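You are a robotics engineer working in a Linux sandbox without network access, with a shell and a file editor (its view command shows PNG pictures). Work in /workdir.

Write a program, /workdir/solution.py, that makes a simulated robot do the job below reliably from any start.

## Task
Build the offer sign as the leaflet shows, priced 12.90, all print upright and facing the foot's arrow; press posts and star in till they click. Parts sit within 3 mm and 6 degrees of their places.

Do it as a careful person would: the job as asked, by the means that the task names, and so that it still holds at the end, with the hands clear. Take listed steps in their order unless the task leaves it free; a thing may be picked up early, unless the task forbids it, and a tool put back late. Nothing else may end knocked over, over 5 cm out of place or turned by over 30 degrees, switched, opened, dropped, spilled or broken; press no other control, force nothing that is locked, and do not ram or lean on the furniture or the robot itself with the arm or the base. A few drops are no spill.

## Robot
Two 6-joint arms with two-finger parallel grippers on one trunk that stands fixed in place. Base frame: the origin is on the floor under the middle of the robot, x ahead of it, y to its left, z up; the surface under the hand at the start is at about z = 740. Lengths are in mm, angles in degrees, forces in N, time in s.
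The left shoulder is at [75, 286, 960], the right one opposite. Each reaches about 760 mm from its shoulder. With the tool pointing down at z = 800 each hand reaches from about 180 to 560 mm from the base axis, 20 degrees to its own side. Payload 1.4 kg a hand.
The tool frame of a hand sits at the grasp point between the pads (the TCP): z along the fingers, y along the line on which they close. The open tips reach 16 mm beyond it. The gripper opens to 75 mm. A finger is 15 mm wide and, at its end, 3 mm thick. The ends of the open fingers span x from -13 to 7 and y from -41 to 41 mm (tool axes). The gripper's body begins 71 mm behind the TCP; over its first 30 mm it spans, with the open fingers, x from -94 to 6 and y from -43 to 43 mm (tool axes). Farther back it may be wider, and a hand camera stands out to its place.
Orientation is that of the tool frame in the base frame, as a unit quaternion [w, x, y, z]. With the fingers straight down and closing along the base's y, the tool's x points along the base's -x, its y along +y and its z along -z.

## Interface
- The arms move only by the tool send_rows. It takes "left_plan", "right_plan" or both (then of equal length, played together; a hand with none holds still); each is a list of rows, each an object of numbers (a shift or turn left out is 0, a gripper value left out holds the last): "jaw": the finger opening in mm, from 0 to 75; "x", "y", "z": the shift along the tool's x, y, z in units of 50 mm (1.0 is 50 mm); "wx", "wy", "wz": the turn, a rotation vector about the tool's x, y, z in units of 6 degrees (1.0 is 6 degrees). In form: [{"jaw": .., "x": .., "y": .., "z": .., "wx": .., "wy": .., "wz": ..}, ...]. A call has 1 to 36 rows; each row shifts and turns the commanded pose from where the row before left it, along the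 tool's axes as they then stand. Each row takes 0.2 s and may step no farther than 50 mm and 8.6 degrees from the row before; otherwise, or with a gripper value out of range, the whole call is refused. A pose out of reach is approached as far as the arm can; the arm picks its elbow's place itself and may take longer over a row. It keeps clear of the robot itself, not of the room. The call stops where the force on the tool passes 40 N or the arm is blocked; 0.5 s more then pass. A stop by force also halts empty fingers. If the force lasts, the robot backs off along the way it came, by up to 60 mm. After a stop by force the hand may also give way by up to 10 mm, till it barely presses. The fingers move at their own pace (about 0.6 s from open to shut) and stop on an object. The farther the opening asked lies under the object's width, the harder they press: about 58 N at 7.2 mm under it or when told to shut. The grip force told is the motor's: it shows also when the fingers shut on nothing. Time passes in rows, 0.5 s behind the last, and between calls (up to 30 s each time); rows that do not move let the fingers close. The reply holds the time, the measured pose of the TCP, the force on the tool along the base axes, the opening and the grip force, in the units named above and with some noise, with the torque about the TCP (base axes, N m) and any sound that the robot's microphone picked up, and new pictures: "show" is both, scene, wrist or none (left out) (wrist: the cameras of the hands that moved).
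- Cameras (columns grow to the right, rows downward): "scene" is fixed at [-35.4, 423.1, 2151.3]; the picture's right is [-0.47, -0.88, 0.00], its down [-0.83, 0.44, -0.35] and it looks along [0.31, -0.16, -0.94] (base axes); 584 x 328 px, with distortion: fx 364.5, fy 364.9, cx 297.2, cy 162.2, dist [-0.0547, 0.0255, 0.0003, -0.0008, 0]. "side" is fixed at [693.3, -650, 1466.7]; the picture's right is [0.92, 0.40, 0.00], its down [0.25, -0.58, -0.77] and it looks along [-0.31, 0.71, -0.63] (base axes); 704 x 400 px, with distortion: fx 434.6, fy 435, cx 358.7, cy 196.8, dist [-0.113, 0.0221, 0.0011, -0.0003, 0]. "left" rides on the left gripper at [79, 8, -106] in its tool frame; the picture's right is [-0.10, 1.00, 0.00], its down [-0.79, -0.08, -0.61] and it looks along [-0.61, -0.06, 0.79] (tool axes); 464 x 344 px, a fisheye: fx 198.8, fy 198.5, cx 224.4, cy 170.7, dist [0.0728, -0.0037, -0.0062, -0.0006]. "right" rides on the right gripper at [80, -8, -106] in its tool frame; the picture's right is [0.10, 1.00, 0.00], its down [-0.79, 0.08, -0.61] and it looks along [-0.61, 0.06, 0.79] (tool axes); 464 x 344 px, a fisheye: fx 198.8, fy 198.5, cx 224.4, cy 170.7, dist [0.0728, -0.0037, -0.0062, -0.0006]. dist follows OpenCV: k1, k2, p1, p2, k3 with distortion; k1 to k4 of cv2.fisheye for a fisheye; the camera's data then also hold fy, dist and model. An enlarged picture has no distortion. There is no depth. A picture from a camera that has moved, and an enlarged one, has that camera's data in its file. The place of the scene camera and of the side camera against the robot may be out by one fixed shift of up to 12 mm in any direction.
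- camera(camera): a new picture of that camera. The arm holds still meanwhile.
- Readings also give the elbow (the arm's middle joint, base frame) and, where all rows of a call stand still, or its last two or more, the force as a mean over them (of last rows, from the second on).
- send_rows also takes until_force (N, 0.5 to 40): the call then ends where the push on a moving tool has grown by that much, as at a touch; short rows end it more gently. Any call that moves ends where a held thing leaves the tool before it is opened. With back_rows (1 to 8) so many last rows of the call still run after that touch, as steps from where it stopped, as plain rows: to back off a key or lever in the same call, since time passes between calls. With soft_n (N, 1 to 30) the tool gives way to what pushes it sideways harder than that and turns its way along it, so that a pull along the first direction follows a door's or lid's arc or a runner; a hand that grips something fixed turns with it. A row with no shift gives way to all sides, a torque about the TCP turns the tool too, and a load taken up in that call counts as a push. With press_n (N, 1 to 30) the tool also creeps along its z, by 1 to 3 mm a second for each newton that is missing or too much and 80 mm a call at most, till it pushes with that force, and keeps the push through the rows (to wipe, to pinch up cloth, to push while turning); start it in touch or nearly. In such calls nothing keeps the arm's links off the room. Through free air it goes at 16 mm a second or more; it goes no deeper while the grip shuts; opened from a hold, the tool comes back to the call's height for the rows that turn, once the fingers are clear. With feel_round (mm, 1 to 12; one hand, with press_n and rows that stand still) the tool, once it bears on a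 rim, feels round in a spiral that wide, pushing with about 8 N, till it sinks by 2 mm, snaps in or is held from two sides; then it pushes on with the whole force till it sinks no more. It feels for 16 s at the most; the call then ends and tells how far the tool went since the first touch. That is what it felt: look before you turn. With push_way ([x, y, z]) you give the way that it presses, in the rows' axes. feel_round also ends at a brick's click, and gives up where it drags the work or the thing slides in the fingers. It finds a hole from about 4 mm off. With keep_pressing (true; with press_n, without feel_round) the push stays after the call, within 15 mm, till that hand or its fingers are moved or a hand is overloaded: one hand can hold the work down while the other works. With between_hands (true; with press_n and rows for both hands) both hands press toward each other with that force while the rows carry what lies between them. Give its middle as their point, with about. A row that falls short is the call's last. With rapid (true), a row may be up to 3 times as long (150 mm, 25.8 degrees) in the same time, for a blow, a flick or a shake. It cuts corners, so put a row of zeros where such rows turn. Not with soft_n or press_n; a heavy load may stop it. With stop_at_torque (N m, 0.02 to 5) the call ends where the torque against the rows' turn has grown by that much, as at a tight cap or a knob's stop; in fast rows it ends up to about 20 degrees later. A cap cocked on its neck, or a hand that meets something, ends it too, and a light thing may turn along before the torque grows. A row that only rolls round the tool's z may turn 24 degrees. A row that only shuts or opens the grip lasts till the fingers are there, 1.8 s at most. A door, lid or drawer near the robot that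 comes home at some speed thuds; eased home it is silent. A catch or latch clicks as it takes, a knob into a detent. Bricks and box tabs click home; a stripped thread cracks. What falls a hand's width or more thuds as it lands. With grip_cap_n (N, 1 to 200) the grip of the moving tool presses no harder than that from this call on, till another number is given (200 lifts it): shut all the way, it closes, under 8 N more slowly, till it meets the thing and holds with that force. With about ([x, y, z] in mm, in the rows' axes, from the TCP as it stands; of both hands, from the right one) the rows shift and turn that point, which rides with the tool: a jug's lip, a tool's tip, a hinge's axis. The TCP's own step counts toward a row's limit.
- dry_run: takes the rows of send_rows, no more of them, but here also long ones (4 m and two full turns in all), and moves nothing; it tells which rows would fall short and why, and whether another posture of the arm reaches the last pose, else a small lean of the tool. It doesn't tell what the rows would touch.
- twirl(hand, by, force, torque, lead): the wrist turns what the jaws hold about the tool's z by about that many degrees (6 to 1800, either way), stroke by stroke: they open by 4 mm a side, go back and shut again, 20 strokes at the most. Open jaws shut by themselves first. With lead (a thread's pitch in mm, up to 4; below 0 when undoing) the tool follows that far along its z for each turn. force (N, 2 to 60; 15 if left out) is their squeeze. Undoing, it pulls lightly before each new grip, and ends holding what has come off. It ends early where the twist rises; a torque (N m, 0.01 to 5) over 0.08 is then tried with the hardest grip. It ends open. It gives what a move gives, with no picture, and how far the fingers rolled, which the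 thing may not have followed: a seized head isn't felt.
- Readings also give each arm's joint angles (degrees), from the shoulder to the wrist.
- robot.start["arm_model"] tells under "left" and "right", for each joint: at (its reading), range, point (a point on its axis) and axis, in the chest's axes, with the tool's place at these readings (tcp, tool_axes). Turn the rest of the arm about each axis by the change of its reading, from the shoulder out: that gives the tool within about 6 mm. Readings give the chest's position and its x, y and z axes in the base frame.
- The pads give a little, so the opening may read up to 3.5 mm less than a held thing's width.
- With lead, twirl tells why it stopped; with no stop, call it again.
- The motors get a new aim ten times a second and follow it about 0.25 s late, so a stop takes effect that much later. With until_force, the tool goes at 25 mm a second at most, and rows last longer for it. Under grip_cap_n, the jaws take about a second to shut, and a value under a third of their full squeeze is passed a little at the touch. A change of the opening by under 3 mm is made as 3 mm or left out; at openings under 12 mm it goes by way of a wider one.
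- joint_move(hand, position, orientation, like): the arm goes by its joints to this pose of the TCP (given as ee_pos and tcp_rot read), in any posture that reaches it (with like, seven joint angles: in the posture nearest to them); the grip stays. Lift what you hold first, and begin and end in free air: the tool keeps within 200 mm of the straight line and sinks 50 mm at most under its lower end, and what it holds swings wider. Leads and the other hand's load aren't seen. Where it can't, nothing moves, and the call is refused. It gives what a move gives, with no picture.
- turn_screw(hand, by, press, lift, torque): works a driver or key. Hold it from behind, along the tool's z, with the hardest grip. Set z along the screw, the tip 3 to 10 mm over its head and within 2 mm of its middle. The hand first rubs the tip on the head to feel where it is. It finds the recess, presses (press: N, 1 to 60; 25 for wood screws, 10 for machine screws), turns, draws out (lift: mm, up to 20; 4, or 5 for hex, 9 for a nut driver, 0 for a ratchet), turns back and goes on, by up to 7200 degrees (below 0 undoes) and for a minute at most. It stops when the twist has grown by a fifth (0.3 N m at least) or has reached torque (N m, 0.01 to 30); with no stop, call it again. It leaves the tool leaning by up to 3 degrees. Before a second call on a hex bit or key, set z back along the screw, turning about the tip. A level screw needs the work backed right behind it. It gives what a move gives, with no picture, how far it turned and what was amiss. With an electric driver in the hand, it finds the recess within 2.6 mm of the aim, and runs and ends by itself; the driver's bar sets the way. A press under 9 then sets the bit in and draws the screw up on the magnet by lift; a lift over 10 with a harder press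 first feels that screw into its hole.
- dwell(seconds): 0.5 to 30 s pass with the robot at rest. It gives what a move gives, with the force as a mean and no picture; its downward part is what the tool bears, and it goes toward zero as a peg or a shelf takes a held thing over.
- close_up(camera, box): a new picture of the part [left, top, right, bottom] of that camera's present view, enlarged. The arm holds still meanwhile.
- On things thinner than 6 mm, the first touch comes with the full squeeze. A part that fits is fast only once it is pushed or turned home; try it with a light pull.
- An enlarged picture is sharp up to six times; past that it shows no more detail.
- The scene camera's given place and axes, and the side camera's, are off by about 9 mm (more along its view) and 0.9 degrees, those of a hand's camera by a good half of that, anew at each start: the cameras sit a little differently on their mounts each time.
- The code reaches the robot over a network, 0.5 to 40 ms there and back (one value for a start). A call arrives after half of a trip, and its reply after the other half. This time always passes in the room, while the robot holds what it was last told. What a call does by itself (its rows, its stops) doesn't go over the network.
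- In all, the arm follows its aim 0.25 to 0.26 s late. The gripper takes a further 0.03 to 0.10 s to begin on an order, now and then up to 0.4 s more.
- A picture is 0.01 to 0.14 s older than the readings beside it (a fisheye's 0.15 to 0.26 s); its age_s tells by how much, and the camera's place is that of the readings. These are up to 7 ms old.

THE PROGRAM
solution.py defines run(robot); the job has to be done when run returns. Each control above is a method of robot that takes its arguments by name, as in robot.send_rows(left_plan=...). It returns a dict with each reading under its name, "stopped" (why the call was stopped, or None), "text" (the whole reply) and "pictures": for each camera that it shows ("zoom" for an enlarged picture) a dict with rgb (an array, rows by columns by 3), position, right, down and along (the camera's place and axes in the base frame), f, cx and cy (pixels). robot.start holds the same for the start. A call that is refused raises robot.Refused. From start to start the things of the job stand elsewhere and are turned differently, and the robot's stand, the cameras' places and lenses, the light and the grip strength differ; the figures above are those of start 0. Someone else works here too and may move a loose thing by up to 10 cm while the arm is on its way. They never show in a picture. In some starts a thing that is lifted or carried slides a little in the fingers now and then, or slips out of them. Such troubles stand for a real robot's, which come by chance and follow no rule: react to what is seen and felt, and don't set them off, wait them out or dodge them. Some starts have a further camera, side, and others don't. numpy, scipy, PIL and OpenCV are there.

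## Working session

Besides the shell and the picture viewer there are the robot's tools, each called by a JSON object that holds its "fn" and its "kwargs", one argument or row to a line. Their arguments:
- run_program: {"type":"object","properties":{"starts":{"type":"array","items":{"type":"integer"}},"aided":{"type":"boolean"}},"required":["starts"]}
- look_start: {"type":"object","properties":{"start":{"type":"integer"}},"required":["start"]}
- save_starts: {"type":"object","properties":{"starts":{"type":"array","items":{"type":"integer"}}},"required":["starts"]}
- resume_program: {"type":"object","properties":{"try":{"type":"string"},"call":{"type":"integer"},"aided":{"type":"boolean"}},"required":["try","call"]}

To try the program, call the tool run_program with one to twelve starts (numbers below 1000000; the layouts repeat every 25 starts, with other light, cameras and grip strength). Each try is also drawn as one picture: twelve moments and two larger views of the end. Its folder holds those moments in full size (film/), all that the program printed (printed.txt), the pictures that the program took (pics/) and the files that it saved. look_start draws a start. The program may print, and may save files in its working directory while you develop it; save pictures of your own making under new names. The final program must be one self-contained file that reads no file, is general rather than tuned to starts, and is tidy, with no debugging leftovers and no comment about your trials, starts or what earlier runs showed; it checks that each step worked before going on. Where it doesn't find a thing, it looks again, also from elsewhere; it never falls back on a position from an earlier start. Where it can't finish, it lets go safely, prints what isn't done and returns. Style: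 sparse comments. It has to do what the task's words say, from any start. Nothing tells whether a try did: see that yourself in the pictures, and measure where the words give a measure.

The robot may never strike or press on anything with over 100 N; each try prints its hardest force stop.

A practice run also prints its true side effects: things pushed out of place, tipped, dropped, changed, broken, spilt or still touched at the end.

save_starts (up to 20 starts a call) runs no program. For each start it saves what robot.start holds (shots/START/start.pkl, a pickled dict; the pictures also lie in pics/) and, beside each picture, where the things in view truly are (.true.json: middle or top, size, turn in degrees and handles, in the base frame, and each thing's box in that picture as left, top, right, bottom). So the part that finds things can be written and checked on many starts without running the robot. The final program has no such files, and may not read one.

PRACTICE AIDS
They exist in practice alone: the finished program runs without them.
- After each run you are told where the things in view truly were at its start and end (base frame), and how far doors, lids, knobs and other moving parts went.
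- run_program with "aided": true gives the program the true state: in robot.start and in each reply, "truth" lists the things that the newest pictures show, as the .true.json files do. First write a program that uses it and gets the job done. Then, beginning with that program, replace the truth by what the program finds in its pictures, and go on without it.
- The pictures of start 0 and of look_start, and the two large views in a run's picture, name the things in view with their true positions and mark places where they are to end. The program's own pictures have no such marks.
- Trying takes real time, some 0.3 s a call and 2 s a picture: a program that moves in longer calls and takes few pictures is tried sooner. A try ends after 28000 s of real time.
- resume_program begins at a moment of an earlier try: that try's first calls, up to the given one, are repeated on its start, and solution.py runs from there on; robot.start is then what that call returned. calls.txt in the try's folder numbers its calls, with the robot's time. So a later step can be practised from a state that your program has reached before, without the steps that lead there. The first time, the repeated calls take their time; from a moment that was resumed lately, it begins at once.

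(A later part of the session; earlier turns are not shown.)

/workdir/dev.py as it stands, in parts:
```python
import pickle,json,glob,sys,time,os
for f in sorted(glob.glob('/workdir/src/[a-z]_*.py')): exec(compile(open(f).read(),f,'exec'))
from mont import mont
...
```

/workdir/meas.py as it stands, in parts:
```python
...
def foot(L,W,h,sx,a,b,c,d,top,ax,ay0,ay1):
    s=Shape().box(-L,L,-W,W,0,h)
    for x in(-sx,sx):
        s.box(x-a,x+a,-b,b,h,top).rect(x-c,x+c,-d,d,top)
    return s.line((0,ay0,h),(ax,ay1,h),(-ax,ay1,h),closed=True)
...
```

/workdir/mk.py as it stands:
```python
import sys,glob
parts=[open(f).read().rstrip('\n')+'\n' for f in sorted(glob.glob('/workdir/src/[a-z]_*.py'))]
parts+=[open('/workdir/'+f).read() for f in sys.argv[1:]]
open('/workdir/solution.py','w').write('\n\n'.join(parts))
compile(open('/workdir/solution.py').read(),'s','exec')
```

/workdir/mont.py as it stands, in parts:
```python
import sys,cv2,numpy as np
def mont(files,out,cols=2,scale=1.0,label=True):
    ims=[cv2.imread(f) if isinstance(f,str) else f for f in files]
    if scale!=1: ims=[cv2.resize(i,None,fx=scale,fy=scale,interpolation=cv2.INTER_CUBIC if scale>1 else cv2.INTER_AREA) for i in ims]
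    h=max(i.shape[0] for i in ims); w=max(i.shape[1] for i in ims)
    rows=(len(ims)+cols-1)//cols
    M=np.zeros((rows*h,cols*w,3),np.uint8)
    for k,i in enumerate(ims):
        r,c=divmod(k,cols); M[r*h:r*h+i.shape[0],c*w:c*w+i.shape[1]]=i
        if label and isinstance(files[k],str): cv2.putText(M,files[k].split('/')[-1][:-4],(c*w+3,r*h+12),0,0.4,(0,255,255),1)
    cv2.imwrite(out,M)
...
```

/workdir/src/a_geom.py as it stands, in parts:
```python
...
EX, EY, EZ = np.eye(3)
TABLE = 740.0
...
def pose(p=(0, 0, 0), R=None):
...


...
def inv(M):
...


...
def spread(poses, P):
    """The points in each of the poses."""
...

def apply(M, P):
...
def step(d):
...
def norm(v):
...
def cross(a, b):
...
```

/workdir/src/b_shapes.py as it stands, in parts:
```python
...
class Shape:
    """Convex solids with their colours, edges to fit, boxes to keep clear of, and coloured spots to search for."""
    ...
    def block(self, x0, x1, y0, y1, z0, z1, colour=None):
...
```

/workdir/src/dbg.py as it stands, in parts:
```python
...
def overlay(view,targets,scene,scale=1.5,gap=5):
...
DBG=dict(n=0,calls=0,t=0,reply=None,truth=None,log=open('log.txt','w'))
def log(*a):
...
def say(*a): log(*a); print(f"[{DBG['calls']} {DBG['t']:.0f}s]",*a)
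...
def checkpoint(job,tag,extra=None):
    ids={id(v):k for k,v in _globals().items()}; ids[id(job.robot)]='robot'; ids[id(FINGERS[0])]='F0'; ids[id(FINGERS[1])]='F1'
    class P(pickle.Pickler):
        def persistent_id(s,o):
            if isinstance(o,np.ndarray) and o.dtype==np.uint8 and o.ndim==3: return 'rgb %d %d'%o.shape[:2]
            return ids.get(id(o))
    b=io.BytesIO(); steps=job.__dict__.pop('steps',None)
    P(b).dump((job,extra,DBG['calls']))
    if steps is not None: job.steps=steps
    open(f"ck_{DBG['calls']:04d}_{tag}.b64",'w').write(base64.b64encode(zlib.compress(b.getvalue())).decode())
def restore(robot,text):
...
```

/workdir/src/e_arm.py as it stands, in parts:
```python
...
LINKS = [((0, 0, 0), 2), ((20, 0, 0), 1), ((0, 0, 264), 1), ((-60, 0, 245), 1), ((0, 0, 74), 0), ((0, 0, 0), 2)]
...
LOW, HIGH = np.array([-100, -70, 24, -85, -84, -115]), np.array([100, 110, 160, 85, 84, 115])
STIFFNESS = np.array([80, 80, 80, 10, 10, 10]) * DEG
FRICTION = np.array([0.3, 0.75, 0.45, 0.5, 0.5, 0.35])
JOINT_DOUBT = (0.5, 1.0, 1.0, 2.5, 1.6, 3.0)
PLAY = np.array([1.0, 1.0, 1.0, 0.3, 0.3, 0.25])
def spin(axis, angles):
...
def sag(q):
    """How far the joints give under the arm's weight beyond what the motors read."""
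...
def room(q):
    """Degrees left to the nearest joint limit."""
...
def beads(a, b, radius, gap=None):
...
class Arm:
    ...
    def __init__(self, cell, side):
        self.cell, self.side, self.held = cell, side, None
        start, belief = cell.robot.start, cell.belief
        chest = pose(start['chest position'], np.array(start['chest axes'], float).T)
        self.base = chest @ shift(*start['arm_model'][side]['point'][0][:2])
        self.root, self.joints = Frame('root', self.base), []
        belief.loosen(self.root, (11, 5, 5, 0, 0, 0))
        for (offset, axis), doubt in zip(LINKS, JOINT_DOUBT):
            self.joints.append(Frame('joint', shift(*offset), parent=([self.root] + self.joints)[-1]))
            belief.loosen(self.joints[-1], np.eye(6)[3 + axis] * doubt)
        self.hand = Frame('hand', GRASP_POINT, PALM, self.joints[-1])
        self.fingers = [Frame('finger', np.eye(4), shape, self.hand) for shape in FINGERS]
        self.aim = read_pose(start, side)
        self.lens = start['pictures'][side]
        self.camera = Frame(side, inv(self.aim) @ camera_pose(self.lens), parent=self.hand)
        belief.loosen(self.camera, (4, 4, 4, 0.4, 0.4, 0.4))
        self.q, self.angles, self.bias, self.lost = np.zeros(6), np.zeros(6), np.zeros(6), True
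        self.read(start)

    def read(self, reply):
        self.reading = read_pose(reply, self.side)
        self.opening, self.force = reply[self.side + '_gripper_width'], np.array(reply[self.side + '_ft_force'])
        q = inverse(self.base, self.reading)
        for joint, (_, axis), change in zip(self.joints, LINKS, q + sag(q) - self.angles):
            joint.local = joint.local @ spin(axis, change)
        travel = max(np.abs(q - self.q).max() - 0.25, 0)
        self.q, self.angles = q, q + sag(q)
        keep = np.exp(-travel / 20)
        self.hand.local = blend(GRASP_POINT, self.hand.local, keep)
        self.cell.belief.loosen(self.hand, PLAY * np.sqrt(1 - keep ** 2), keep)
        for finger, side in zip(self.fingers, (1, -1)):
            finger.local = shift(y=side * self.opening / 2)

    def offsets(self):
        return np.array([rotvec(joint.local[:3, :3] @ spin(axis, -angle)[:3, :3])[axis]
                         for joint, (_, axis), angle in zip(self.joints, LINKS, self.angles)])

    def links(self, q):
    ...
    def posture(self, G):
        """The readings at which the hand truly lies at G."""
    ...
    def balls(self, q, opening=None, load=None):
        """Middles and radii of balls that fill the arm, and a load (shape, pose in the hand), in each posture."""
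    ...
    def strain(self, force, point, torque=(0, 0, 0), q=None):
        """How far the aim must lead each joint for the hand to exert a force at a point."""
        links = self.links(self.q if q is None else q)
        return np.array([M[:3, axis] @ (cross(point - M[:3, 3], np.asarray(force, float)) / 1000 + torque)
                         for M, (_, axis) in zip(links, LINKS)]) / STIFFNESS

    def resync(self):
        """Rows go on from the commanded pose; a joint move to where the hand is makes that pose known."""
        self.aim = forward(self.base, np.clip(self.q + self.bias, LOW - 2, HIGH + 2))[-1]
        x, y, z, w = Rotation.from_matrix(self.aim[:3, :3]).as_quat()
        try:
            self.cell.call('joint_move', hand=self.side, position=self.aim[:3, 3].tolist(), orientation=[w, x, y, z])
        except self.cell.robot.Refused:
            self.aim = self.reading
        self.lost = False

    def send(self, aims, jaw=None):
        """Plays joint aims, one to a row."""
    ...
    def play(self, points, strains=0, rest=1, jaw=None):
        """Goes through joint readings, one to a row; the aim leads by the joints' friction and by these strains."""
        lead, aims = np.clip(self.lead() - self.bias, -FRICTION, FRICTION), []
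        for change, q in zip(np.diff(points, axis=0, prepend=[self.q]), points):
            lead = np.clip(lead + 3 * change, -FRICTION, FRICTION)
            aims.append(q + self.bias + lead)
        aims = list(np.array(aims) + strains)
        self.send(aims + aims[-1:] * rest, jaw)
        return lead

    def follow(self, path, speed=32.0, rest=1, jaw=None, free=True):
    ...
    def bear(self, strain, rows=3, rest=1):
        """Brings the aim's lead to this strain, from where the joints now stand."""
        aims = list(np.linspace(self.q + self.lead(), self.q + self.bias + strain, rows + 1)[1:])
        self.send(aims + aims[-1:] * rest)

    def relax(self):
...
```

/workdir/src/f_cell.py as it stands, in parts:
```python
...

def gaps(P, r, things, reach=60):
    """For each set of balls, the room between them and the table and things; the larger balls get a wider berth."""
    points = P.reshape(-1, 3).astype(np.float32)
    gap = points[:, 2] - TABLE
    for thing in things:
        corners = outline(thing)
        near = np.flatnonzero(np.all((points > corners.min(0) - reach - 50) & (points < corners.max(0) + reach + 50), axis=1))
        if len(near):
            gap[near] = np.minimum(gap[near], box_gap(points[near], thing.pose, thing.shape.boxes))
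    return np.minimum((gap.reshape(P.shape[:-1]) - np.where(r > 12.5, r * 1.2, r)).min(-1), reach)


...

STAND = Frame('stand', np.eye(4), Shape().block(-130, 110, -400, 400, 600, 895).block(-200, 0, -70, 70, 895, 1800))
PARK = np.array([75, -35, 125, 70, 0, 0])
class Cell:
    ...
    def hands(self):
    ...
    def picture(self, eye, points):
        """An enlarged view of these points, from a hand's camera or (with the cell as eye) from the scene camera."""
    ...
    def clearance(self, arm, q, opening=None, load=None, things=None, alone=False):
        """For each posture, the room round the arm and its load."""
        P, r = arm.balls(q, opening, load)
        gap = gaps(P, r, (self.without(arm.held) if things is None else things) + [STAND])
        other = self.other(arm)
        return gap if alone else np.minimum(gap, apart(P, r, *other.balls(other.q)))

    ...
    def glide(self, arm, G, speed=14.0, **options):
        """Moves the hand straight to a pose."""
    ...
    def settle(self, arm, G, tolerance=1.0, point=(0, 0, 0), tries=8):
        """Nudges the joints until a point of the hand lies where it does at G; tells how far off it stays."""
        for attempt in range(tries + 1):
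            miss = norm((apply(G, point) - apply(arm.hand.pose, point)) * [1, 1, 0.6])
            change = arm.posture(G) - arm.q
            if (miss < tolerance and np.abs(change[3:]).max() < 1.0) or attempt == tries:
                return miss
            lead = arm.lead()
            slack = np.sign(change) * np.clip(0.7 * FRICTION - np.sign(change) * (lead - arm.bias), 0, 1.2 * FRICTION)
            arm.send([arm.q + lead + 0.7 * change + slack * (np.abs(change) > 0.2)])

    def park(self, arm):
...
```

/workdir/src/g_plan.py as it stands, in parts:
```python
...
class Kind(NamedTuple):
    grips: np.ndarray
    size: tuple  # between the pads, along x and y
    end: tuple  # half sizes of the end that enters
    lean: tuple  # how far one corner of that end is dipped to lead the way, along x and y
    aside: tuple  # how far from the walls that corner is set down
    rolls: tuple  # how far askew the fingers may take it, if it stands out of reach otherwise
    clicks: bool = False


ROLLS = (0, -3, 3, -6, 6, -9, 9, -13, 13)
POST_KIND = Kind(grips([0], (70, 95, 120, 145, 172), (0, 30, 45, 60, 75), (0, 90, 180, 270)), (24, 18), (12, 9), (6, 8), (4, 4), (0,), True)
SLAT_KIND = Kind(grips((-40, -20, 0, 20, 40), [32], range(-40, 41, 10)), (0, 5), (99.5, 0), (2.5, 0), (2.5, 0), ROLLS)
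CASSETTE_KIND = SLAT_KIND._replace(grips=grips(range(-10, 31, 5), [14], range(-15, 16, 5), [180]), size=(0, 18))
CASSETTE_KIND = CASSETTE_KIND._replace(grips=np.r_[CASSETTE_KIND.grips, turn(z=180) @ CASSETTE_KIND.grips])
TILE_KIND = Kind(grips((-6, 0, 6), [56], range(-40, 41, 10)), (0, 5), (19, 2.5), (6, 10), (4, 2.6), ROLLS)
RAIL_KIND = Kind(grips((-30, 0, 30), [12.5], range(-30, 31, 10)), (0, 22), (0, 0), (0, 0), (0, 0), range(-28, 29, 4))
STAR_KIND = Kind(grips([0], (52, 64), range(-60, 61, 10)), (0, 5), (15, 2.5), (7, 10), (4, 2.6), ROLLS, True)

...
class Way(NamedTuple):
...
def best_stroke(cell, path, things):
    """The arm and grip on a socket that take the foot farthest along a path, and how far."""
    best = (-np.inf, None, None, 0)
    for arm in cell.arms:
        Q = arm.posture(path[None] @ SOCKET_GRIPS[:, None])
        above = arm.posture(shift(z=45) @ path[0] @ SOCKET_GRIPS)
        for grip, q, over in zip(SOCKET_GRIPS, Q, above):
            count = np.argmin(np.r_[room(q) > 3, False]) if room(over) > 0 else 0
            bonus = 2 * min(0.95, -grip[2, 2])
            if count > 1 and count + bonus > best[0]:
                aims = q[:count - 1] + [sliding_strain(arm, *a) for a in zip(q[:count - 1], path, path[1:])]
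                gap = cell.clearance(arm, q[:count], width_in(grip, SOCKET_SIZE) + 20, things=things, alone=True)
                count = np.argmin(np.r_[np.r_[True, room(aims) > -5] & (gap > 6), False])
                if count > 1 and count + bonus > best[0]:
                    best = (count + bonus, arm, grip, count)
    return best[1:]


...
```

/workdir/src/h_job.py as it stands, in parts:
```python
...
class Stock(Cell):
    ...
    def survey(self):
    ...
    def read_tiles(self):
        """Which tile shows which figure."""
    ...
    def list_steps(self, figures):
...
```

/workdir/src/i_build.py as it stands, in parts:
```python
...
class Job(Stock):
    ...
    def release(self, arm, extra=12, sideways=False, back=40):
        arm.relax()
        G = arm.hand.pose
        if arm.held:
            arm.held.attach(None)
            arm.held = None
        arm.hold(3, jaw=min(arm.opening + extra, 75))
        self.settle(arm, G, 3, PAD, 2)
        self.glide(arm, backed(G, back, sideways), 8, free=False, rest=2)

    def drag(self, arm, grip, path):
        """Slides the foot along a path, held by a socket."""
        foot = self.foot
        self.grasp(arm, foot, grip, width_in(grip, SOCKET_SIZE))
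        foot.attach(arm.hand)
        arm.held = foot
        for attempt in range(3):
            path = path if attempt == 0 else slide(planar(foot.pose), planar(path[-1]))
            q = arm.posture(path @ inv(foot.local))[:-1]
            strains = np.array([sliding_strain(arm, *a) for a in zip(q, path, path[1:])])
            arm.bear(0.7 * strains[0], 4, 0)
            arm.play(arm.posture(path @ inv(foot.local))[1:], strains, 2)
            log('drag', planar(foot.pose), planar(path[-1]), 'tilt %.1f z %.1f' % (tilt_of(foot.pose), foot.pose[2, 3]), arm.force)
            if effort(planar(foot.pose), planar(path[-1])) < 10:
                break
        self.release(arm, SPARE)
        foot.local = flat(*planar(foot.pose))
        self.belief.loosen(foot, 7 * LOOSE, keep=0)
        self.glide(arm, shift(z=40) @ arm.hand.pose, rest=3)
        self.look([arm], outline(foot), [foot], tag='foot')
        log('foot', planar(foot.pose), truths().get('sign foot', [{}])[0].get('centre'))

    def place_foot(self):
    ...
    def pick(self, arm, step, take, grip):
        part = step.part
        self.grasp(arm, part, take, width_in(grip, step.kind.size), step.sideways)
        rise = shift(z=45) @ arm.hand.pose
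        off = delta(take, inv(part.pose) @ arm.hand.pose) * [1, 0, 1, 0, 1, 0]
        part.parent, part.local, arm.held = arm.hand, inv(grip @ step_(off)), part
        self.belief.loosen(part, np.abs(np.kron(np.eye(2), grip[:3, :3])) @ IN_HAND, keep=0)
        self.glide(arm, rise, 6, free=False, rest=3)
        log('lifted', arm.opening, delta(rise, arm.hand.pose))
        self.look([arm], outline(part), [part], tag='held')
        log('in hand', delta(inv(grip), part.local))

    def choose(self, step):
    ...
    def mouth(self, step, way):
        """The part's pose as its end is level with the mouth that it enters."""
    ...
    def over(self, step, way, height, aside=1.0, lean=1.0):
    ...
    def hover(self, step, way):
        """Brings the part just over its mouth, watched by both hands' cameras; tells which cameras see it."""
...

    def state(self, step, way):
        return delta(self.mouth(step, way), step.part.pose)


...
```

```bash
cd /workdir
python3 - <<'EOF'
def sub(p,*pairs):
    s=open(p).read()
    for a,b in zip(pairs[::2],pairs[1::2]):
        assert s.count(a)==1,(p,a,s.count(a)); s=s.replace(a,b)
    open(p,'w').write(s)
open('/workdir/ed.py','w').write('''def sub(p,*pairs):
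    p='/workdir/'+p; s=open(p).read()
    for a,b in zip(pairs[::2],pairs[1::2]):
        assert s.count(a)==1,(p,a,s.count(a)); s=s.replace(a,b)
    open(p,'w').write(s)
def between(p,a,b,new):
    p='/workdir/'+p; s=open(p).read(); assert s.count(a)==1,(p,a,s.count(a)); i=s.index(a); k=s.index(b,i+1) if b else len(s)
    open(p,'w').write(s[:i]+new+s[k:])
''')
from ed import *
sub('src/e_arm.py',
"JOINT_DOUBT =","GIVE = np.array([0.1, 0.125, 0.07, 0.075, 0.07, 0.07])  # the share of a joint's strain that the motor does not read\nJOINT_DOUBT =",
"self.cell, self.side, self.held = cell, side, None","self.cell, self.side, self.held, self.weight = cell, side, None, 0.0",
"""        for joint, (_, axis), change in zip(self.joints, LINKS, q + sag(q) - self.angles):
            joint.local = joint.local @ spin(axis, change)
        travel = max(np.abs(q - self.q).max() - 0.25, 0)
        self.q, self.angles = q, q + sag(q)
""","""        travel = max(np.abs(q - self.q).max() - 0.25, 0)
        self.q = q
        angles = q + sag(q) - (0 if self.lost else GIVE * (self.lead() - self.bias))
        for joint, (_, axis), change in zip(self.joints, LINKS, angles - self.angles):
            joint.local = joint.local @ spin(axis, change)
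        self.angles = angles
""",
"for joint, (_, axis), angle in zip(self.joints, LINKS, self.angles)])","for joint, (_, axis), angle in zip(self.joints, LINKS, self.q + sag(self.q))])",
"""        return np.array([M[:3, axis] @ (cross(point - M[:3, 3], np.asarray(force, float)) / 1000 + torque)
                         for M, (_, axis) in zip(links, LINKS)]) / STIFFNESS
""","""        return np.stack([(M[..., :3, axis] * (cross(point - M[..., :3, 3], np.asarray(force, float)) / 1000 + torque)).sum(-1)
                         for M, (_, axis) in zip(links, LINKS)], axis=-1) / STIFFNESS

    def hang(self, q):
        \"\"\"How far the aim must lead for the arm and its load to rest in a posture.\"\"\"
        if not self.weight:
            return self.bias
        middle = spread(self.links(q)[-1] @ self.held.local, self.held.shape.boxes[0][0][None])[..., 0, :]
        return self.bias + self.strain(self.weight * EZ, middle, q=q)
""",
"np.clip(self.q + self.bias, LOW - 2, HIGH + 2)","np.clip(self.q + self.hang(self.q), LOW - 2, HIGH + 2)",
"""        lead, aims = np.clip(self.lead() - self.bias, -FRICTION, FRICTION), []
        for change, q in zip(np.diff(points, axis=0, prepend=[self.q]), points):
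            lead = np.clip(lead + 3 * change, -FRICTION, FRICTION)
            aims.append(q + self.bias + lead)
        aims = list(np.array(aims) + strains)
""","""        leads = [np.clip(self.lead() - self.hang(self.q), -FRICTION, FRICTION)]
        for change in np.diff(points, axis=0, prepend=[self.q]):
            leads.append(np.clip(leads[-1] + 3 * change, -FRICTION, FRICTION))
        aims = list(points + self.hang(points) + leads[1:] + strains)
""","        return lead\n","        return leads[-1]\n",
"self.q + self.bias + strain, rows","self.q + self.hang(self.q) + strain, rows")
sub('src/f_cell.py',
"Shape().block(-130, 110, -400, 400, 600, 895).block(-200, 0, -70, 70, 895, 1800))",
"Shape().block(-130, 164, -500, 500, 600, 861).block(-130, 125, -400, 400, 861, 895)\n              .block(-200, 10, -70, 70, 895, 1800))",
"""        other = self.other(arm)
        return gap if alone""","""        upper, hand = arm.links(np.atleast_2d(q))[1], (r > 12.5) & (r < 35)
        spine = np.concatenate([spread(upper, beads((0, 0, 0), (0, 0, 180), 30)), upper[:, None, :3, 3] - [0, 0, 40]], axis=1)
        gap = np.minimum(gap, (np.linalg.norm(P[:, hand, None] - spine[:, None], axis=-1).min(2) - r[hand]).min(1) - 50)
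        other = self.other(arm)
        return gap if alone""",
"""            lead = arm.lead()
            slack = np.sign(change) * np.clip(0.7 * FRICTION - np.sign(change) * (lead - arm.bias), 0, 1.2 * FRICTION)
            arm.send([arm.q + lead + 0.7 * change + slack * (np.abs(change) > 0.2)])
""","""            hang = arm.hang(arm.q)
            lead = arm.lead() - hang
            slack = np.sign(change) * np.clip(0.7 * FRICTION - np.sign(change) * lead, 0, 1.2 * FRICTION)
            arm.send([arm.q + hang + np.clip(lead + 0.7 * change + slack * (np.abs(change) > 0.2), -2.5, 2.5)])
""")
sub('src/g_plan.py',
"    clicks: bool = False\n","    weight: float\n    clicks: bool = False\n",
"(4, 4), (0,), True)","(4, 4), (0,), 1.9, True)",
"(2.5, 0), (2.5, 0), ROLLS)","(2.5, 0), (2.5, 0), ROLLS, 0.5)",
"size=(0, 18))","size=(0, 18), weight=0.9)",
"(6, 10), (4, 2.6), ROLLS)","(6, 10), (4, 2.6), ROLLS, 0.1)",
"range(-28, 29, 4))","range(-28, 29, 4), 1.0)",
"ROLLS, True)","ROLLS, 0.2, True)",
"""                count = np.argmin(np.r_[np.r_[True, room(aims) > -5] & (gap > 6), False])
""","""                free = (room(aims) > -5) & (gaps(*arm.balls(aims), [STAND], floor=0) > 0)
                count = np.argmin(np.r_[np.r_[True, free] & (gap > 6), False])
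""")
sub('src/f_cell.py',"def gaps(P, r, things, reach=60):","def gaps(P, r, things, reach=60, floor=TABLE):","gap = points[:, 2] - TABLE","gap = points[:, 2] - floor")
sub('src/i_build.py',
"""        arm.relax()
        G = arm.hand.pose
""","""        arm.weight = 0.0
        arm.relax()
        G = arm.hand.pose
""",
"""            arm.play(arm.posture(path @ inv(foot.local))[1:], strains, 2)
""","""            arm.play(q[1:], (1 + GIVE) * strains, 2)
            arm.relax()
""",
"""            q = arm.posture(path @ inv(foot.local))[:-1]
""","""            q = arm.posture(path @ inv(foot.local))
""",
"""        self.glide(arm, rise, 6, free=False, rest=3)
""","""        arm.weight = step.kind.weight
        arm.bear(0, 2, 0)
        self.glide(arm, rise, 6, free=False, rest=3)
""",
"""    def state(self""",'''    def guide(self, step, way, stages, rest=1):
        """Leads the part through stages: rows, height, share of the way aside and of the lean, pull to the corner, push down."""
        arm, M = way.arm, self.mouth(step, way)
        rows = np.concatenate([np.linspace(a[1:], b[1:], b[0] + 1)[1:] for a, b in zip(stages, stages[1:])])
        G = np.array([self.over(step, way, *row[:3]) for row in rows])
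        q, tip = arm.posture(G), spread(G @ step.part.local, np.r_[way.corner * step.kind.end, 0][None])[:, 0]
        forces = np.c_[rows[:, 3:4] * way.corner, -rows[:, 4]] @ M[:3, :3].T
        arm.play(q, arm.strain(forces, tip, q=q), rest)

    def tipstate(self, step, way):
        c = np.r_[way.corner * step.kind.end, 0]
        return np.r_[apply(inv(self.mouth(step, way)) @ step.part.pose, c) - c, self.state(step, way)[3:]]

    def state(self''')
EOF
cat > ex/e5.py <<'EOF'
def snap(j,eyes,points,tag):
    for e in eyes[::-1][:1]:
        v=j.picture(e,points); DBG['n']+=1; cv2.imwrite(f"o_{DBG['n']:03d}_{tag}_{e.side}.jpg",overlay(v,j.things,j.things+j.hands()),[1,88])
def insert(j,st,way,eyes,points):
    arm=way.arm
    S=[(0,6,1,1,0,0),(6,-2,1,1,0,.7),(6,-3,0,1,1.5,1.5),(8,-7,0,0,1.5,2.5),(6,-st.depth,0,0,0,3)]
    log('start',j.tipstate(st,way))
    for a,b in zip(S,S[1:]):
        j.guide(st,way,[a,b]); log('stage',b,j.tipstate(st,way)); snap(j,eyes,points,'ins')
    c=j.clicks
    for f in (6,10,14,18,22,26):
        arm.bear(arm.strain(-f*EZ,st.part.pose[:3,3]),3); log('press',f,j.tipstate(st,way),arm.force)
        if j.clicks>c: break
    snap(j,eyes,points,'pressed')
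    j.release(arm,12,True); snap(j,eyes,points,'released')
def run(robot):
    j=Job(robot)
    try:
        j.survey(); figs=j.read_tiles(); j.list_steps(figs); checkpoint(j,'survey',dict(figs=figs))
        j.place_foot(); checkpoint(j,'foot',dict(figs=figs))
        st=j.steps[0]; way=j.choose(st); j.park(j.other(way.arm)); j.pick(way.arm,st,way.take,way.grip)
        eyes,points=j.hover(st,way); checkpoint(j,'hover',dict(figs=figs,way=tuple(way),eyes=eyes,points=points))
        insert(j,st,way,eyes,points)
    except Trouble as e: say('TROUBLE',e)
EOF
python3 mk.py src/dbg.py ex/e5.py
```

```text
(no output)
```

{"fn": "run_program", "kwargs": {
  "starts": [0,2,9],
  "aided": true
}}

```text
start 0: the program ran to its end; ended at 244 s after 137 calls; force stops 0; side effects: none; picture: runs/019_start0/film.png
truly, at the start (base frame, mm): sign foot middle [600.0, -85.0, 757.0], turned -161.0 degrees; name slat middle [457.0, 279.0, 769.0], turned -62.0 degrees; header slat middle [506.0, 306.0, 769.0], turned -62.0 degrees; price cassette middle [270.0, 434.0, 778.0], turned -92.0 degrees; figure nine tile middle [259.0, -129.0, 780.0], turned -76.0 degrees; figure one tile middle [293.0, -265.0, 780.0], turned -76.0 degrees; figure zero tile middle [321.0, -113.0, 780.0], turned -76.0 degrees; figure two tile middle [338.0, -181.0, 780.0], turned -76.0 degrees; top rail middle [384.0, 67.0, 749.0], turned -12.0 degrees; sign post middle [521.0, -327.0, 846.0], turned -121.0 degrees; sign post middle [563.0, -258.0, 846.0], turned -121.0 degrees; sale star middle [409.0, 253.0, 788.0], turned -62.0 degrees; figure five tile middle [276.0, -197.0, 780.0], turned -76.0 degrees; figure seven tile middle [355.0, -249.0, 780.0], turned -76.0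 degrees; tile block middle [307.0, -189.0, 751.0], turned -76.0 degrees; post block middle [542.0, -292.0, 757.0], turned -121.0 degrees
truly, at the end (base frame, mm): sign foot middle [357.0, 30.0, 757.0], turned -161.0 degrees; name slat middle [457.0, 279.0, 769.0], turned -62.0 degrees; header slat middle [506.0, 306.0, 769.0], turned -62.0 degrees; price cassette middle [270.0, 434.0, 778.0], turned -92.0 degrees; figure nine tile middle [259.0, -129.0, 780.0], turned -76.0 degrees; figure one tile middle [293.0, -265.0, 780.0], turned -76.0 degrees; figure zero tile middle [321.0, -113.0, 780.0], turned -76.0 degrees; figure two tile middle [338.0, -181.0, 780.0], turned -76.0 degrees; top rail middle [448.0, 522.0, 749.0], turned 40.0 degrees; sign post middle [521.0, -327.0, 846.0], turned -121.0 degrees; sign post middle [457.0, 64.0, 851.0], turned -162.0 degrees; sale star middle [409.0, 253.0, 788.0], turned -62.0 degrees; slat block middle [457.0, 279.0, 750.0], turned -62.0 degrees; tile block middle [307.0, -189.0, 751.0], turned -76.0 degrees; figure five tile middle [276.0, -197.0, 780.0], turned -76.0 degrees; figure seven tile middle [355.0, -249.0, 780.0], turned -76.0 degrees
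[91 182s] post right m24 x0 z145 yaw180 p30 r0 s0 [-1.  1.]

start 2: the program ran to its end; ended at 242 s after 140 calls; force stops 0; side effects: none; picture: runs/019_start2/film.png
truly, at the start (base frame, mm): sign foot middle [467.0, 113.0, 757.0], turned 90.0 degrees; name slat middle [504.0, 426.0, 769.0], turned -100.0 degrees; header slat middle [558.0, 416.0, 769.0], turned -100.0 degrees; price cassette middle [357.0, 371.0, 778.0], turned -90.0 degrees; figure nine tile middle [443.0, -175.0, 780.0], turned -77.0 degrees; figure one tile middle [475.0, -311.0, 780.0], turned -77.0 degrees; figure zero tile middle [505.0, -160.0, 780.0], turned -77.0 degrees; figure two tile middle [521.0, -228.0, 780.0], turned -77.0 degrees; top rail middle [331.0, 98.0, 749.0], turned 79.0 degrees; sign post middle [669.0, -281.0, 846.0], turned -89.0 degrees; sign post middle [668.0, -201.0, 846.0], turned -89.0 degrees; sale star middle [449.0, 435.0, 788.0], turned -100.0 degrees; end cap middle [349.0, -632.0, 751.0], turned -178.0 degrees; end cap middle [409.0, -632.0, 751.0], turned -178.0 degrees; figure five tile middle [459.0, -243.0, 780.0], turned -77.0 degrees; figure seven tile middle [537.0, -296.0, 780.0], turned -77.0 degrees
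truly, at the end (base frame, mm): sign foot middle [319.0, 80.0, 757.0], turned 87.0 degrees; name slat middle [504.0, 426.0, 769.0], turned -100.0 degrees; header slat middle [558.0, 416.0, 769.0], turned -100.0 degrees; price cassette middle [357.0, 371.0, 778.0], turned -90.0 degrees; figure nine tile middle [443.0, -175.0, 780.0], turned -77.0 degrees; figure one tile middle [475.0, -311.0, 780.0], turned -77.0 degrees; figure zero tile middle [505.0, -160.0, 780.0], turned -77.0 degrees; figure two tile middle [521.0, -228.0, 780.0], turned -77.0 degrees; top rail middle [358.0, -253.0, 749.0], turned 100.0 degrees; sign post middle [669.0, -281.0, 846.0], turned -90.0 degrees; sign post middle [313.0, -25.0, 851.0], turned -93.0 degrees; sale star middle [449.0, 435.0, 788.0], turned -100.0 degrees; figure five tile middle [459.0, -243.0, 780.0], turned -77.0 degrees; tile block middle [490.0, -236.0, 751.0], turned -77.0 degrees; figure seven tile middle [537.0, -296.0, 780.0], turned -77.0 degrees; post block middle [669.0, -241.0, 757.0], turned -89.0 degrees
[90 172s] post right m23 x0 z145 yaw90 p45 r0 s0 [-1.  1.]

start 9: the program ran to its end; ended at 230 s after 131 calls; force stops 0; side effects: none; picture: runs/019_start9/film.png
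truly, at the start (base frame, mm): sign foot middle [540.0, 65.0, 757.0], turned 58.0 degrees; name slat middle [478.0, 427.0, 769.0], turned -65.0 degrees; header slat middle [528.0, 450.0, 769.0], turned -65.0 degrees; price cassette middle [304.0, 296.0, 778.0], turned -84.0 degrees; figure nine tile middle [400.0, -184.0, 780.0], turned -62.0 degrees; figure one tile middle [465.0, -308.0, 780.0], turned -62.0 degrees; figure zero tile middle [457.0, -154.0, 780.0], turned -62.0 degrees; figure two tile middle [490.0, -216.0, 780.0], turned -62.0 degrees; top rail middle [385.0, 120.0, 749.0], turned -91.0 degrees; sign post middle [748.0, -204.0, 846.0], turned -58.0 degrees; sign post middle [705.0, -137.0, 846.0], turned -58.0 degrees; sale star middle [428.0, 404.0, 788.0], turned -65.0 degrees; figure five tile middle [433.0, -246.0, 780.0], turned -62.0 degrees; tile block middle [461.0, -231.0, 751.0], turned -62.0 degrees; figure seven tile middle [522.0, -278.0, 780.0], turned -62.0 degrees; slat block middle [478.0, 427.0, 750.0], turned -65.0 degrees
truly, at the end (base frame, mm): sign foot middle [350.0, 23.0, 757.0], turned 70.0 degrees; name slat middle [478.0, 427.0, 769.0], turned -65.0 degrees; header slat middle [528.0, 450.0, 769.0], turned -65.0 degrees; price cassette middle [304.0, 296.0, 778.0], turned -84.0 degrees; figure nine tile middle [400.0, -184.0, 780.0], turned -62.0 degrees; figure one tile middle [465.0, -308.0, 780.0], turned -62.0 degrees; figure zero tile middle [457.0, -154.0, 780.0], turned -62.0 degrees; figure two tile middle [490.0, -216.0, 780.0], turned -62.0 degrees; top rail middle [382.0, 341.0, 749.0], turned -60.0 degrees; sign post middle [748.0, -204.0, 846.0], turned -58.0 degrees; sign post middle [314.0,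 -76.0, 851.0], turned -109.0 degrees; sale star middle [428.0, 404.0, 788.0], turned -65.0 degrees; figure five tile middle [433.0, -246.0, 780.0], turned -62.0 degrees; tile block middle [461.0, -231.0, 751.0], turned -62.0 degrees; figure seven tile middle [522.0, -278.0, 780.0], turned -62.0 degrees; post block middle [726.0, -170.0, 757.0], turned -58.0 degrees
[81 165s] post right m22 x0 z172 yaw90 p60 r0 s0 [1. 1.]
```

```bash
cd /workdir; for s in 0 2 9; do grep -v -e fit# -e 'grasp miss' runs/019_start$s/log.txt | cut -c1-170; echo; done
```

```text
[42 89s] foot goal [345.  25. 200.]
[42 89s] rail to [440. 520.  40.] left 22.25305016976334
[52 113s] shut 21.6 [ 2.6  1.2  2.1 -0.3  0.7  0.2]
[54 117s] lifted 21.6 [ 2.2  0.1  1.8 -0.4  0.6  0.3]
[55 117s] in hand [ 2.   0.   2.2 -0.  -0.1 -0. ]
[76 156s] shut 29.9 [-0.5  0.3  0.8  0.  -0.3 -0.1]
[81 169s] drag [ 354.    29.4 -161.8] [ 345.   25. -160.] tilt 1.4 z 740.0 [-3.1 -4.8  1.5]
[85 174s] drag [ 351.1   26.5 -161. ] [ 345.   25. -160.] tilt 1.0 z 740.7 [-3.4 -5.   2. ]
[91 182s] foot [ 350.9   26.  -160.7] [357.0, 30.0, 757.0]
[91 182s] post right m24 x0 z145 yaw180 p30 r0 s0 [-1.  1.]
[101 199s] shut 17.6 [ 0.8  0.1  3.2 -0.3  0.1 -0. ]
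[103 204s] lifted 17.6 [-1.6 -0.7 -1.6  0.5 -0.4 -0.4]
[104 204s] in hand [0.3 0.1 3.2 0.1 0.1 0. ]
[117 222s] hover miss 0.8 seen shift [-0.3 -0.2  0.5  0.1  0.3  0.3] off [-0.6 -0.5  2.2] in hand [0.6 0.1 2.9 0.1 0.  0.1]
[117 222s] start [ 3.4 -4.5  8.2 -7.9 -5.5  0.2]
[118 224s] stage (6, -2, 1, 1, 0, 0.7) [ 5.6 -2.2 -0.8 -7.7 -6.4  0.1]
[120 226s] stage (6, -3, 0, 1, 1.5, 1.5) [-2.4  4.5  0.4 -7.5 -5.6 -0.2]
[122 228s] stage (8, -7, 0, 0, 1.5, 2.5) [-2.2  4.8  1.5  0.6  0.5 -0.2]
[124 230s] stage (6, np.float64(-22.0), 0, 0, 0, 3) [ -1.1   1.2 -18.1   0.4   0.1  -0.2]
[126 232s] press 6 [ -1.8   0.3 -17.4   0.3   0.3  -0.1] [1.2 0.5 3.4]
[127 233s] press 10 [ -2.9  -0.6 -16.5   0.2   0.4   0. ] [0.2 1.4 7.5]
[128 234s] press 14 [ -3.1  -1.5 -15.7   0.2   0.4   0.1] [ 0.4  0.9 11.9]
[129 236s] press 18 [ -1.8  -1.9 -15.5   0.1   0.1   0.1] [-1.6 -1.4 14.6]
[130 237s] press 22 [ -2.1  -2.  -15.3  -0.   -0.    0.1] [-3.1 -4.8 17.2]
[131 238s] press 26 [ -1.2  -0.4 -16.4   0.2  -0.2  -0.1] [-0.4 -0.5 23.2]

[42 86s] foot goal [320.  75.  90.]
[42 86s] rail to [ 360. -260.  -80.] right 20.9479965371685
[53 109s] shut 21.6 [ 0.  -0.4  3.   0.   0.1 -0.1]
[55 113s] lifted 21.6 [-0.6 -0.6  1.5 -0.1  0.   0. ]
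[56 113s] in hand [ 0.6  0.8  1.9 -0.3 -0.1  0.4]
[80 155s] shut 30.0 [-0.5  0.4  0.1 -0.2 -0.3  0. ]
[84 164s] drag [320.7  72.   86.9] [320.  75.  90.] tilt 0.6 z 741.7 [-1.7  3.7  0.4]
[90 172s] foot [321.3  75.6  87.2] [319.0, 80.0, 757.0]
[90 172s] post right m23 x0 z145 yaw90 p45 r0 s0 [-1.  1.]
[101 194s] shut 23.7 [ 0.1  0.2  1.4 -0.4  0.1  0.1]
[103 198s] lifted 23.7 [-4.7  0.2  1.5  0.  -0.7  0.2]
[104 198s] in hand [ 0.2 -0.7  1.   0.   0.2  0.1]
[120 219s] hover miss 0.7 seen shift [-0.2  0.3 -0.4  0.2  0.   0.2] off [ 0.6 -0.2 -0.4] in hand [ 0.7 -1.5 -0.7 -0.3 -0.  -0. ]
[120 219s] start [ 4.6 -4.2  5.6 -7.8 -6.1  0.1]
[121 221s] stage (6, -2, 1, 1, 0, 0.7) [ 3.9 -2.8 -1.1 -7.9 -6.1 -0.1]
[123 223s] stage (6, -3, 0, 1, 1.5, 1.5) [ 0.2  0.  -4.  -8.1 -6.  -0.2]
[125 225s] stage (8, -7, 0, 0, 1.5, 2.5) [-1.8 -0.4 -8.6 -0.1  0.4 -0.3]
[127 227s] stage (6, np.float64(-22.0), 0, 0, 0, 3) [ -1.4   2.2 -17.4   0.3   0.1   0.2]
[129 229s] press 6 [ -2.1   2.  -17.4   0.3   0.1   0.3] [-0.1 -0.9  4.4]
[130 230s] press 10 [ -2.4   2.7 -16.5   0.5   0.2   0.4] [0.3 0.9 8.5]
[131 231s] press 14 [ -1.4   3.7 -15.8   0.7   0.2   0.2] [-0.4 -0.4 12.8]
[132 233s] press 18 [ -0.4   3.5 -15.7   0.7   0.1   0. ] [ 0.6  1.3 17. ]
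[133 234s] press 22 [  1.2   4.2 -16.2   0.9  -0.   -0.1] [ 0.7 -1.1 19.8]
[134 235s] press 26 [  4.4   4.4 -19.    0.7  -0.7  -0.2] [ 1.6  0.1 23.5]

[42 89s] foot goal [345.  25.  70.]
[42 89s] rail to [380. 340. -60.] left 18.697698117111504
[50 109s] shut 21.6 [ 0.8 -0.3  0.5  0.   0.2  0. ]
[52 113s] lifted 21.6 [ 2.2 -1.5  0.8  0.3  0.5  0.2]
[53 113s] in hand [ 0.2  0.   0.8 -0.   0.4  0.1]
[71 147s] shut 30.0 [ 0.7  0.6  0.7 -0.   0.1  0. ]
[75 156s] drag [345.2  24.   69.9] [345.  25.  70.] tilt 0.8 z 740.9 [-1.4  0.   2. ]
[81 165s] foot [345.4  24.8  69.7] [350.0, 23.0, 757.0]
[81 165s] post right m22 x0 z172 yaw90 p60 r0 s0 [1. 1.]
[89 177s] shut 23.7 [-0.4  0.1  0.6  0.3  0.   0.2]
[91 181s] lifted 23.7 [-1.8 -0.3  2.8  0.2 -1.  -0.1]
[92 181s] in hand [-0.   0.4 -1.3  0.2  0.  -0. ]
[111 206s] hover miss 1.7 seen shift [ 0.3 -1.3 -1.   0.2  0.   0.2] off [ 0.5 -1.8 -2.8] in hand [-0.2  0.9 -0.9  0.3  0.  -0.2]
[111 206s] start [-3.5 -5.8  3.2 -8.   5.9  0.1]
[112 208s] stage (6, -2, 1, 1, 0, 0.7) [-1.6 -2.5 -1.2 -7.9  5.8  0.1]
[114 210s] stage (6, -3, 0, 1, 1.5, 1.5) [-0.  -1.  -3.1 -8.1  6.2  0. ]
[116 213s] stage (8, -7, 0, 0, 1.5, 2.5) [ 0.1  0.  -9.4 -0.4  0.  -0.3]
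[118 215s] stage (6, np.float64(-22.0), 0, 0, 0, 3) [ -2.    0.8 -18.7   0.3  -0.1   0.4]
[120 216s] press 6 [ -2.9   1.1 -18.6   0.3   0.    0.7] [0.1 2.2 5.1]
[121 217s] press 10 [ -4.    0.3 -18.8   0.1   0.1   0.9] [-1.4  2.9  8.8]
[122 219s] press 14 [ -5.4  -0.2 -18.4   0.1   0.4   1.3] [ 0.6  0.  11.7]
[123 220s] press 18 [ -6.   -0.7 -19.    0.2   0.7   1.3] [ 1.   1.4 16.1]
[124 221s] press 22 [ -5.1  -0.8 -19.6  -0.    0.7   1.3] [ 1.1  2.1 20.9]
[125 223s] press 26 [ -4.3  -0.7 -20.    0.1   0.6   1.5] [ 0.9  1.1 22.7]
```

```bash
cd /workdir; python3 mont.py v/m.png 6 0.38 $(for s in 0 2 9; do ls runs/019_start$s/o_*{ins,pressed,released}*.jpg | sort; done)
```

```text
(no output)
```

View /workdir/v/m.png

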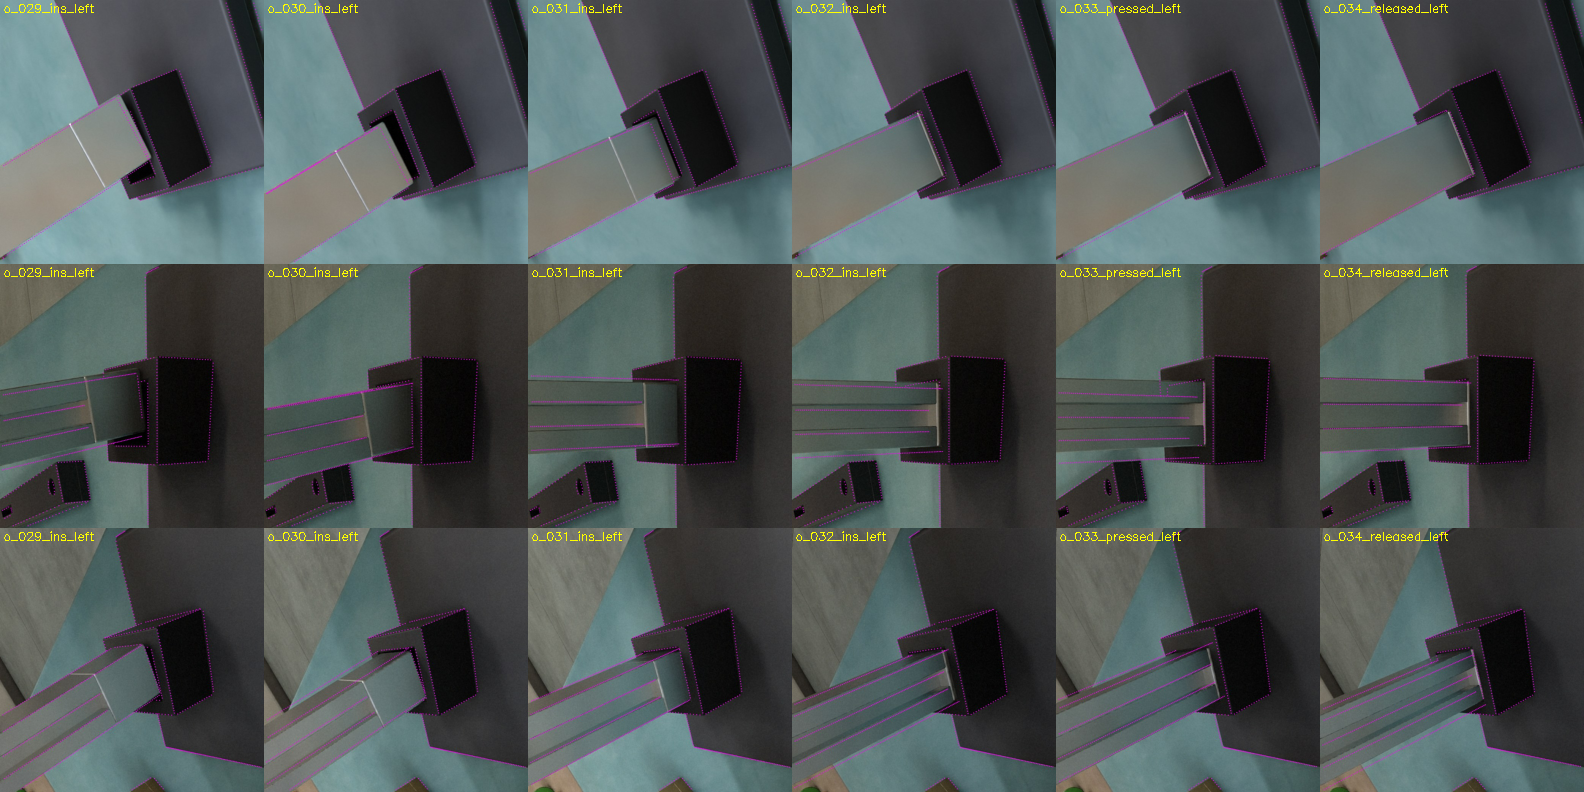

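```bash
cd /workdir; cat > mk.py <<'EOF'
import sys,glob
parts=[open(f).read().rstrip('\n')+'\n' for f in sorted(glob.glob('/workdir/src/[a-z]_*.py'))]
for f in sys.argv[1:]:
    if f.endswith('.py'): parts.append(open('/workdir/'+f).read())
cks=[sorted(glob.glob('/workdir/runs/'+f.replace(':','/ck_*')+'.b64'))[-1] for f in sys.argv[1:] if not f.endswith('.py')]
if cks:
    print(cks)
    parts.append('CKS='+repr([open(c).read() for c in cks])+'''
def resumed(robot):
    both=[restore(robot,c) for c in CKS]
    k=int(np.argmin([sum(norm(a.reading[:3,3]-robot.start[a.side+'_ee_pos']) for a in j.arms)+0.1*abs(e.get('t',0)-robot.start.get('time_s',0)) for j,e in both]))
    j,e=restore(robot,CKS[k]); j.list_steps(e['figs']); return j,e
''')
open('/workdir/solution.py','w').write('\n\n'.join(parts))
compile(open('/workdir/solution.py').read(),'s','exec')
EOF
python3 - <<'EOF'
from ed import *
sub('src/e_arm.py',"[0.1, 0.125, 0.07, 0.075, 0.07, 0.07]","[0.08, 0.09, 0.05, 0.06, 0.06, 0.06]")
sub('src/g_plan.py',"1.9, True","1.6, True")
sub('src/dbg.py',"P(b).dump((job,extra,DBG['calls']))","P(b).dump((job,dict(extra or {},t=DBG['t']),DBG['calls']))")
EOF
cat > ex/r1.py <<'EOF'
def snap(j,eyes,points,tag):
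    for e in eyes[::-1][:1]:
        v=j.picture(e,points); DBG['n']+=1; cv2.imwrite(f"o_{DBG['n']:03d}_{tag}_{e.side}.jpg",overlay(v,j.things,j.things+j.hands()),[1,88])
def run(robot):
    j,e=resumed(robot); st=j.steps[0]; way=Way(*e['way']); eyes,points=e['eyes'],e['points']
    arm=way.arm; arm.weight=1.6
    S=[(0,6,1,1,0,0),(6,-3,1,1,0,2.5),(6,-4,0,1,1.2,3),(8,-7,0,0,1.2,3),(6,-st.depth,0,0,0,3)]
    say('start',j.tipstate(st,way))
    for a,b in zip(S,S[1:]):
        j.guide(st,way,[a,b]); say('stage',b,j.tipstate(st,way))
    c=j.clicks
    for f in (12,22,28,31,34,37,39):
        arm.bear(arm.strain(-f*EZ,st.part.pose[:3,3]),3); say('press',f,j.tipstate(st,way),arm.force)
        if j.clicks>c: print(DBG['reply']['text'][:300]); break
    snap(j,eyes,points,'pressed')
    j.release(arm,12,True); snap(j,eyes,points,'released')
EOF
python3 mk.py src/dbg.py ex/r1.py 019_start0:hover 019_start2:hover 019_start9:hover; ls -la solution.py
```

```text
['/workdir/runs/019_start0/ck_0117_hover.b64', '/workdir/runs/019_start2/ck_0120_hover.b64', '/workdir/runs/019_start9/ck_0111_hover.b64']
-rw-r--r-- 1 agent agent 686487 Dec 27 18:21 solution.py
```

{"fn": "resume_program", "kwargs": {
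  "try": "019_start0",
  "call": 117,
  "aided": true
}}

```text
start 0: the program crashed; ended at 237 s after 8 calls; force stops 0; side effects: sign post1 is still touched; picture: runs/020_start0/film.png
truly, at the start (base frame, mm): sign foot middle [600.0, -85.0, 757.0], turned -161.0 degrees; name slat middle [457.0, 279.0, 769.0], turned -62.0 degrees; header slat middle [506.0, 306.0, 769.0], turned -62.0 degrees; price cassette middle [270.0, 434.0, 778.0], turned -92.0 degrees; figure nine tile middle [259.0, -129.0, 780.0], turned -76.0 degrees; figure one tile middle [293.0, -265.0, 780.0], turned -76.0 degrees; figure zero tile middle [321.0, -113.0, 780.0], turned -76.0 degrees; figure two tile middle [338.0, -181.0, 780.0], turned -76.0 degrees; top rail middle [384.0, 67.0, 749.0], turned -12.0 degrees; sign post middle [521.0, -327.0, 846.0], turned -121.0 degrees; sign post middle [563.0, -258.0, 846.0], turned -121.0 degrees; sale star middle [409.0, 253.0, 788.0], turned -62.0 degrees; figure five tile middle [276.0, -197.0, 780.0], turned -76.0 degrees; figure seven tile middle [355.0, -249.0, 780.0], turned -76.0 degrees; tile block middle [307.0, -189.0, 751.0], turned -76.0 degrees; post block middle [542.0, -292.0, 757.0], turned -121.0 degrees
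truly, at the end (base frame, mm): sign foot middle [357.0, 30.0, 757.0], turned -161.0 degrees; name slat middle [457.0, 279.0, 769.0], turned -62.0 degrees; header slat middle [506.0, 306.0, 769.0], turned -62.0 degrees; price cassette middle [270.0, 434.0, 778.0], turned -92.0 degrees; figure nine tile middle [259.0, -129.0, 780.0], turned -76.0 degrees; figure one tile middle [293.0, -265.0, 780.0], turned -76.0 degrees; figure zero tile middle [321.0, -113.0, 780.0], turned -76.0 degrees; figure two tile middle [338.0, -181.0, 780.0], turned -76.0 degrees; top rail middle [448.0, 522.0, 749.0], turned 40.0 degrees; sign post middle [521.0, -327.0, 846.0], turned -121.0 degrees; sign post middle [457.0, 64.0, 851.0], turned -162.0 degrees; sale star middle [409.0, 253.0, 788.0], turned -62.0 degrees; slat block middle [457.0, 279.0, 750.0], turned -62.0 degrees; tile block middle [307.0, -189.0, 751.0], turned -76.0 degrees; figure five tile middle [276.0, -197.0, 780.0], turned -76.0 degrees; figure seven tile middle [355.0, -249.0, 780.0], turned -76.0 degrees
[117 0s] start [ 3.4 -4.5  8.2 -7.9 -5.5  0.2]
[118 225s] stage (6, -3, 1, 1, 0, 2.5) [ 7.4 -1.8 -0.7 -7.9 -6.5 -0.1]
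[119 227s] stage (6, -4, 0, 1, 1.2, 3) [ 2.4  2.9 -1.1 -7.8 -6.2 -0. ]
[120 230s] stage (8, -7, 0, 0, 1.2, 3) [ -1.5   3.2 -19.1   0.5  -0.6  -0.3]
[121 231s] stage (6, np.float64(-22.0), 0, 0, 0, 3) [ -1.1   0.1 -18.4   0.1   0.3   0. ]
[122 233s] press 12 [ -1.7  -1.2 -17.6  -0.1   0.3   0.1] [1.  1.5 9.1]
[123 234s] press 22 [ -1.1  -2.7 -18.2  -0.2   0.3   0.3] [-1.  -0.6 18.7]
[124 235s] press 28 [  1.5  -1.9 -23.5   0.1  -0.4   0.5] [-1.  -1.3 23.4]
Traceback (most recent call last):
  File "solution.py", line 1755, in run
    arm.bear(arm.strain(-f*EZ,st.part.pose[:3,3]),3); say('press',f,j.tipstate(st,way),arm.force)
    ~~~~~~~~^^^^^^^^^^^^^^^^^^^^^^^^^^^^^^^^^^^^^^^^
  File "solution.py", line 886, in bear
    self.send(aims + aims[-1:] * rest)
    ~~~~~~~~~^^^^^^^^^^^^^^^^^^^^^^^^^
  File "solution.py", line 855, in send
    raise Trouble(f'the {self.side} arm was stopped: {stopped}')
<run_path>.Trouble: the right arm was stopped: stopped in row 4 (right hand): the arm was blocked; the commanded pose is now the measured one
```

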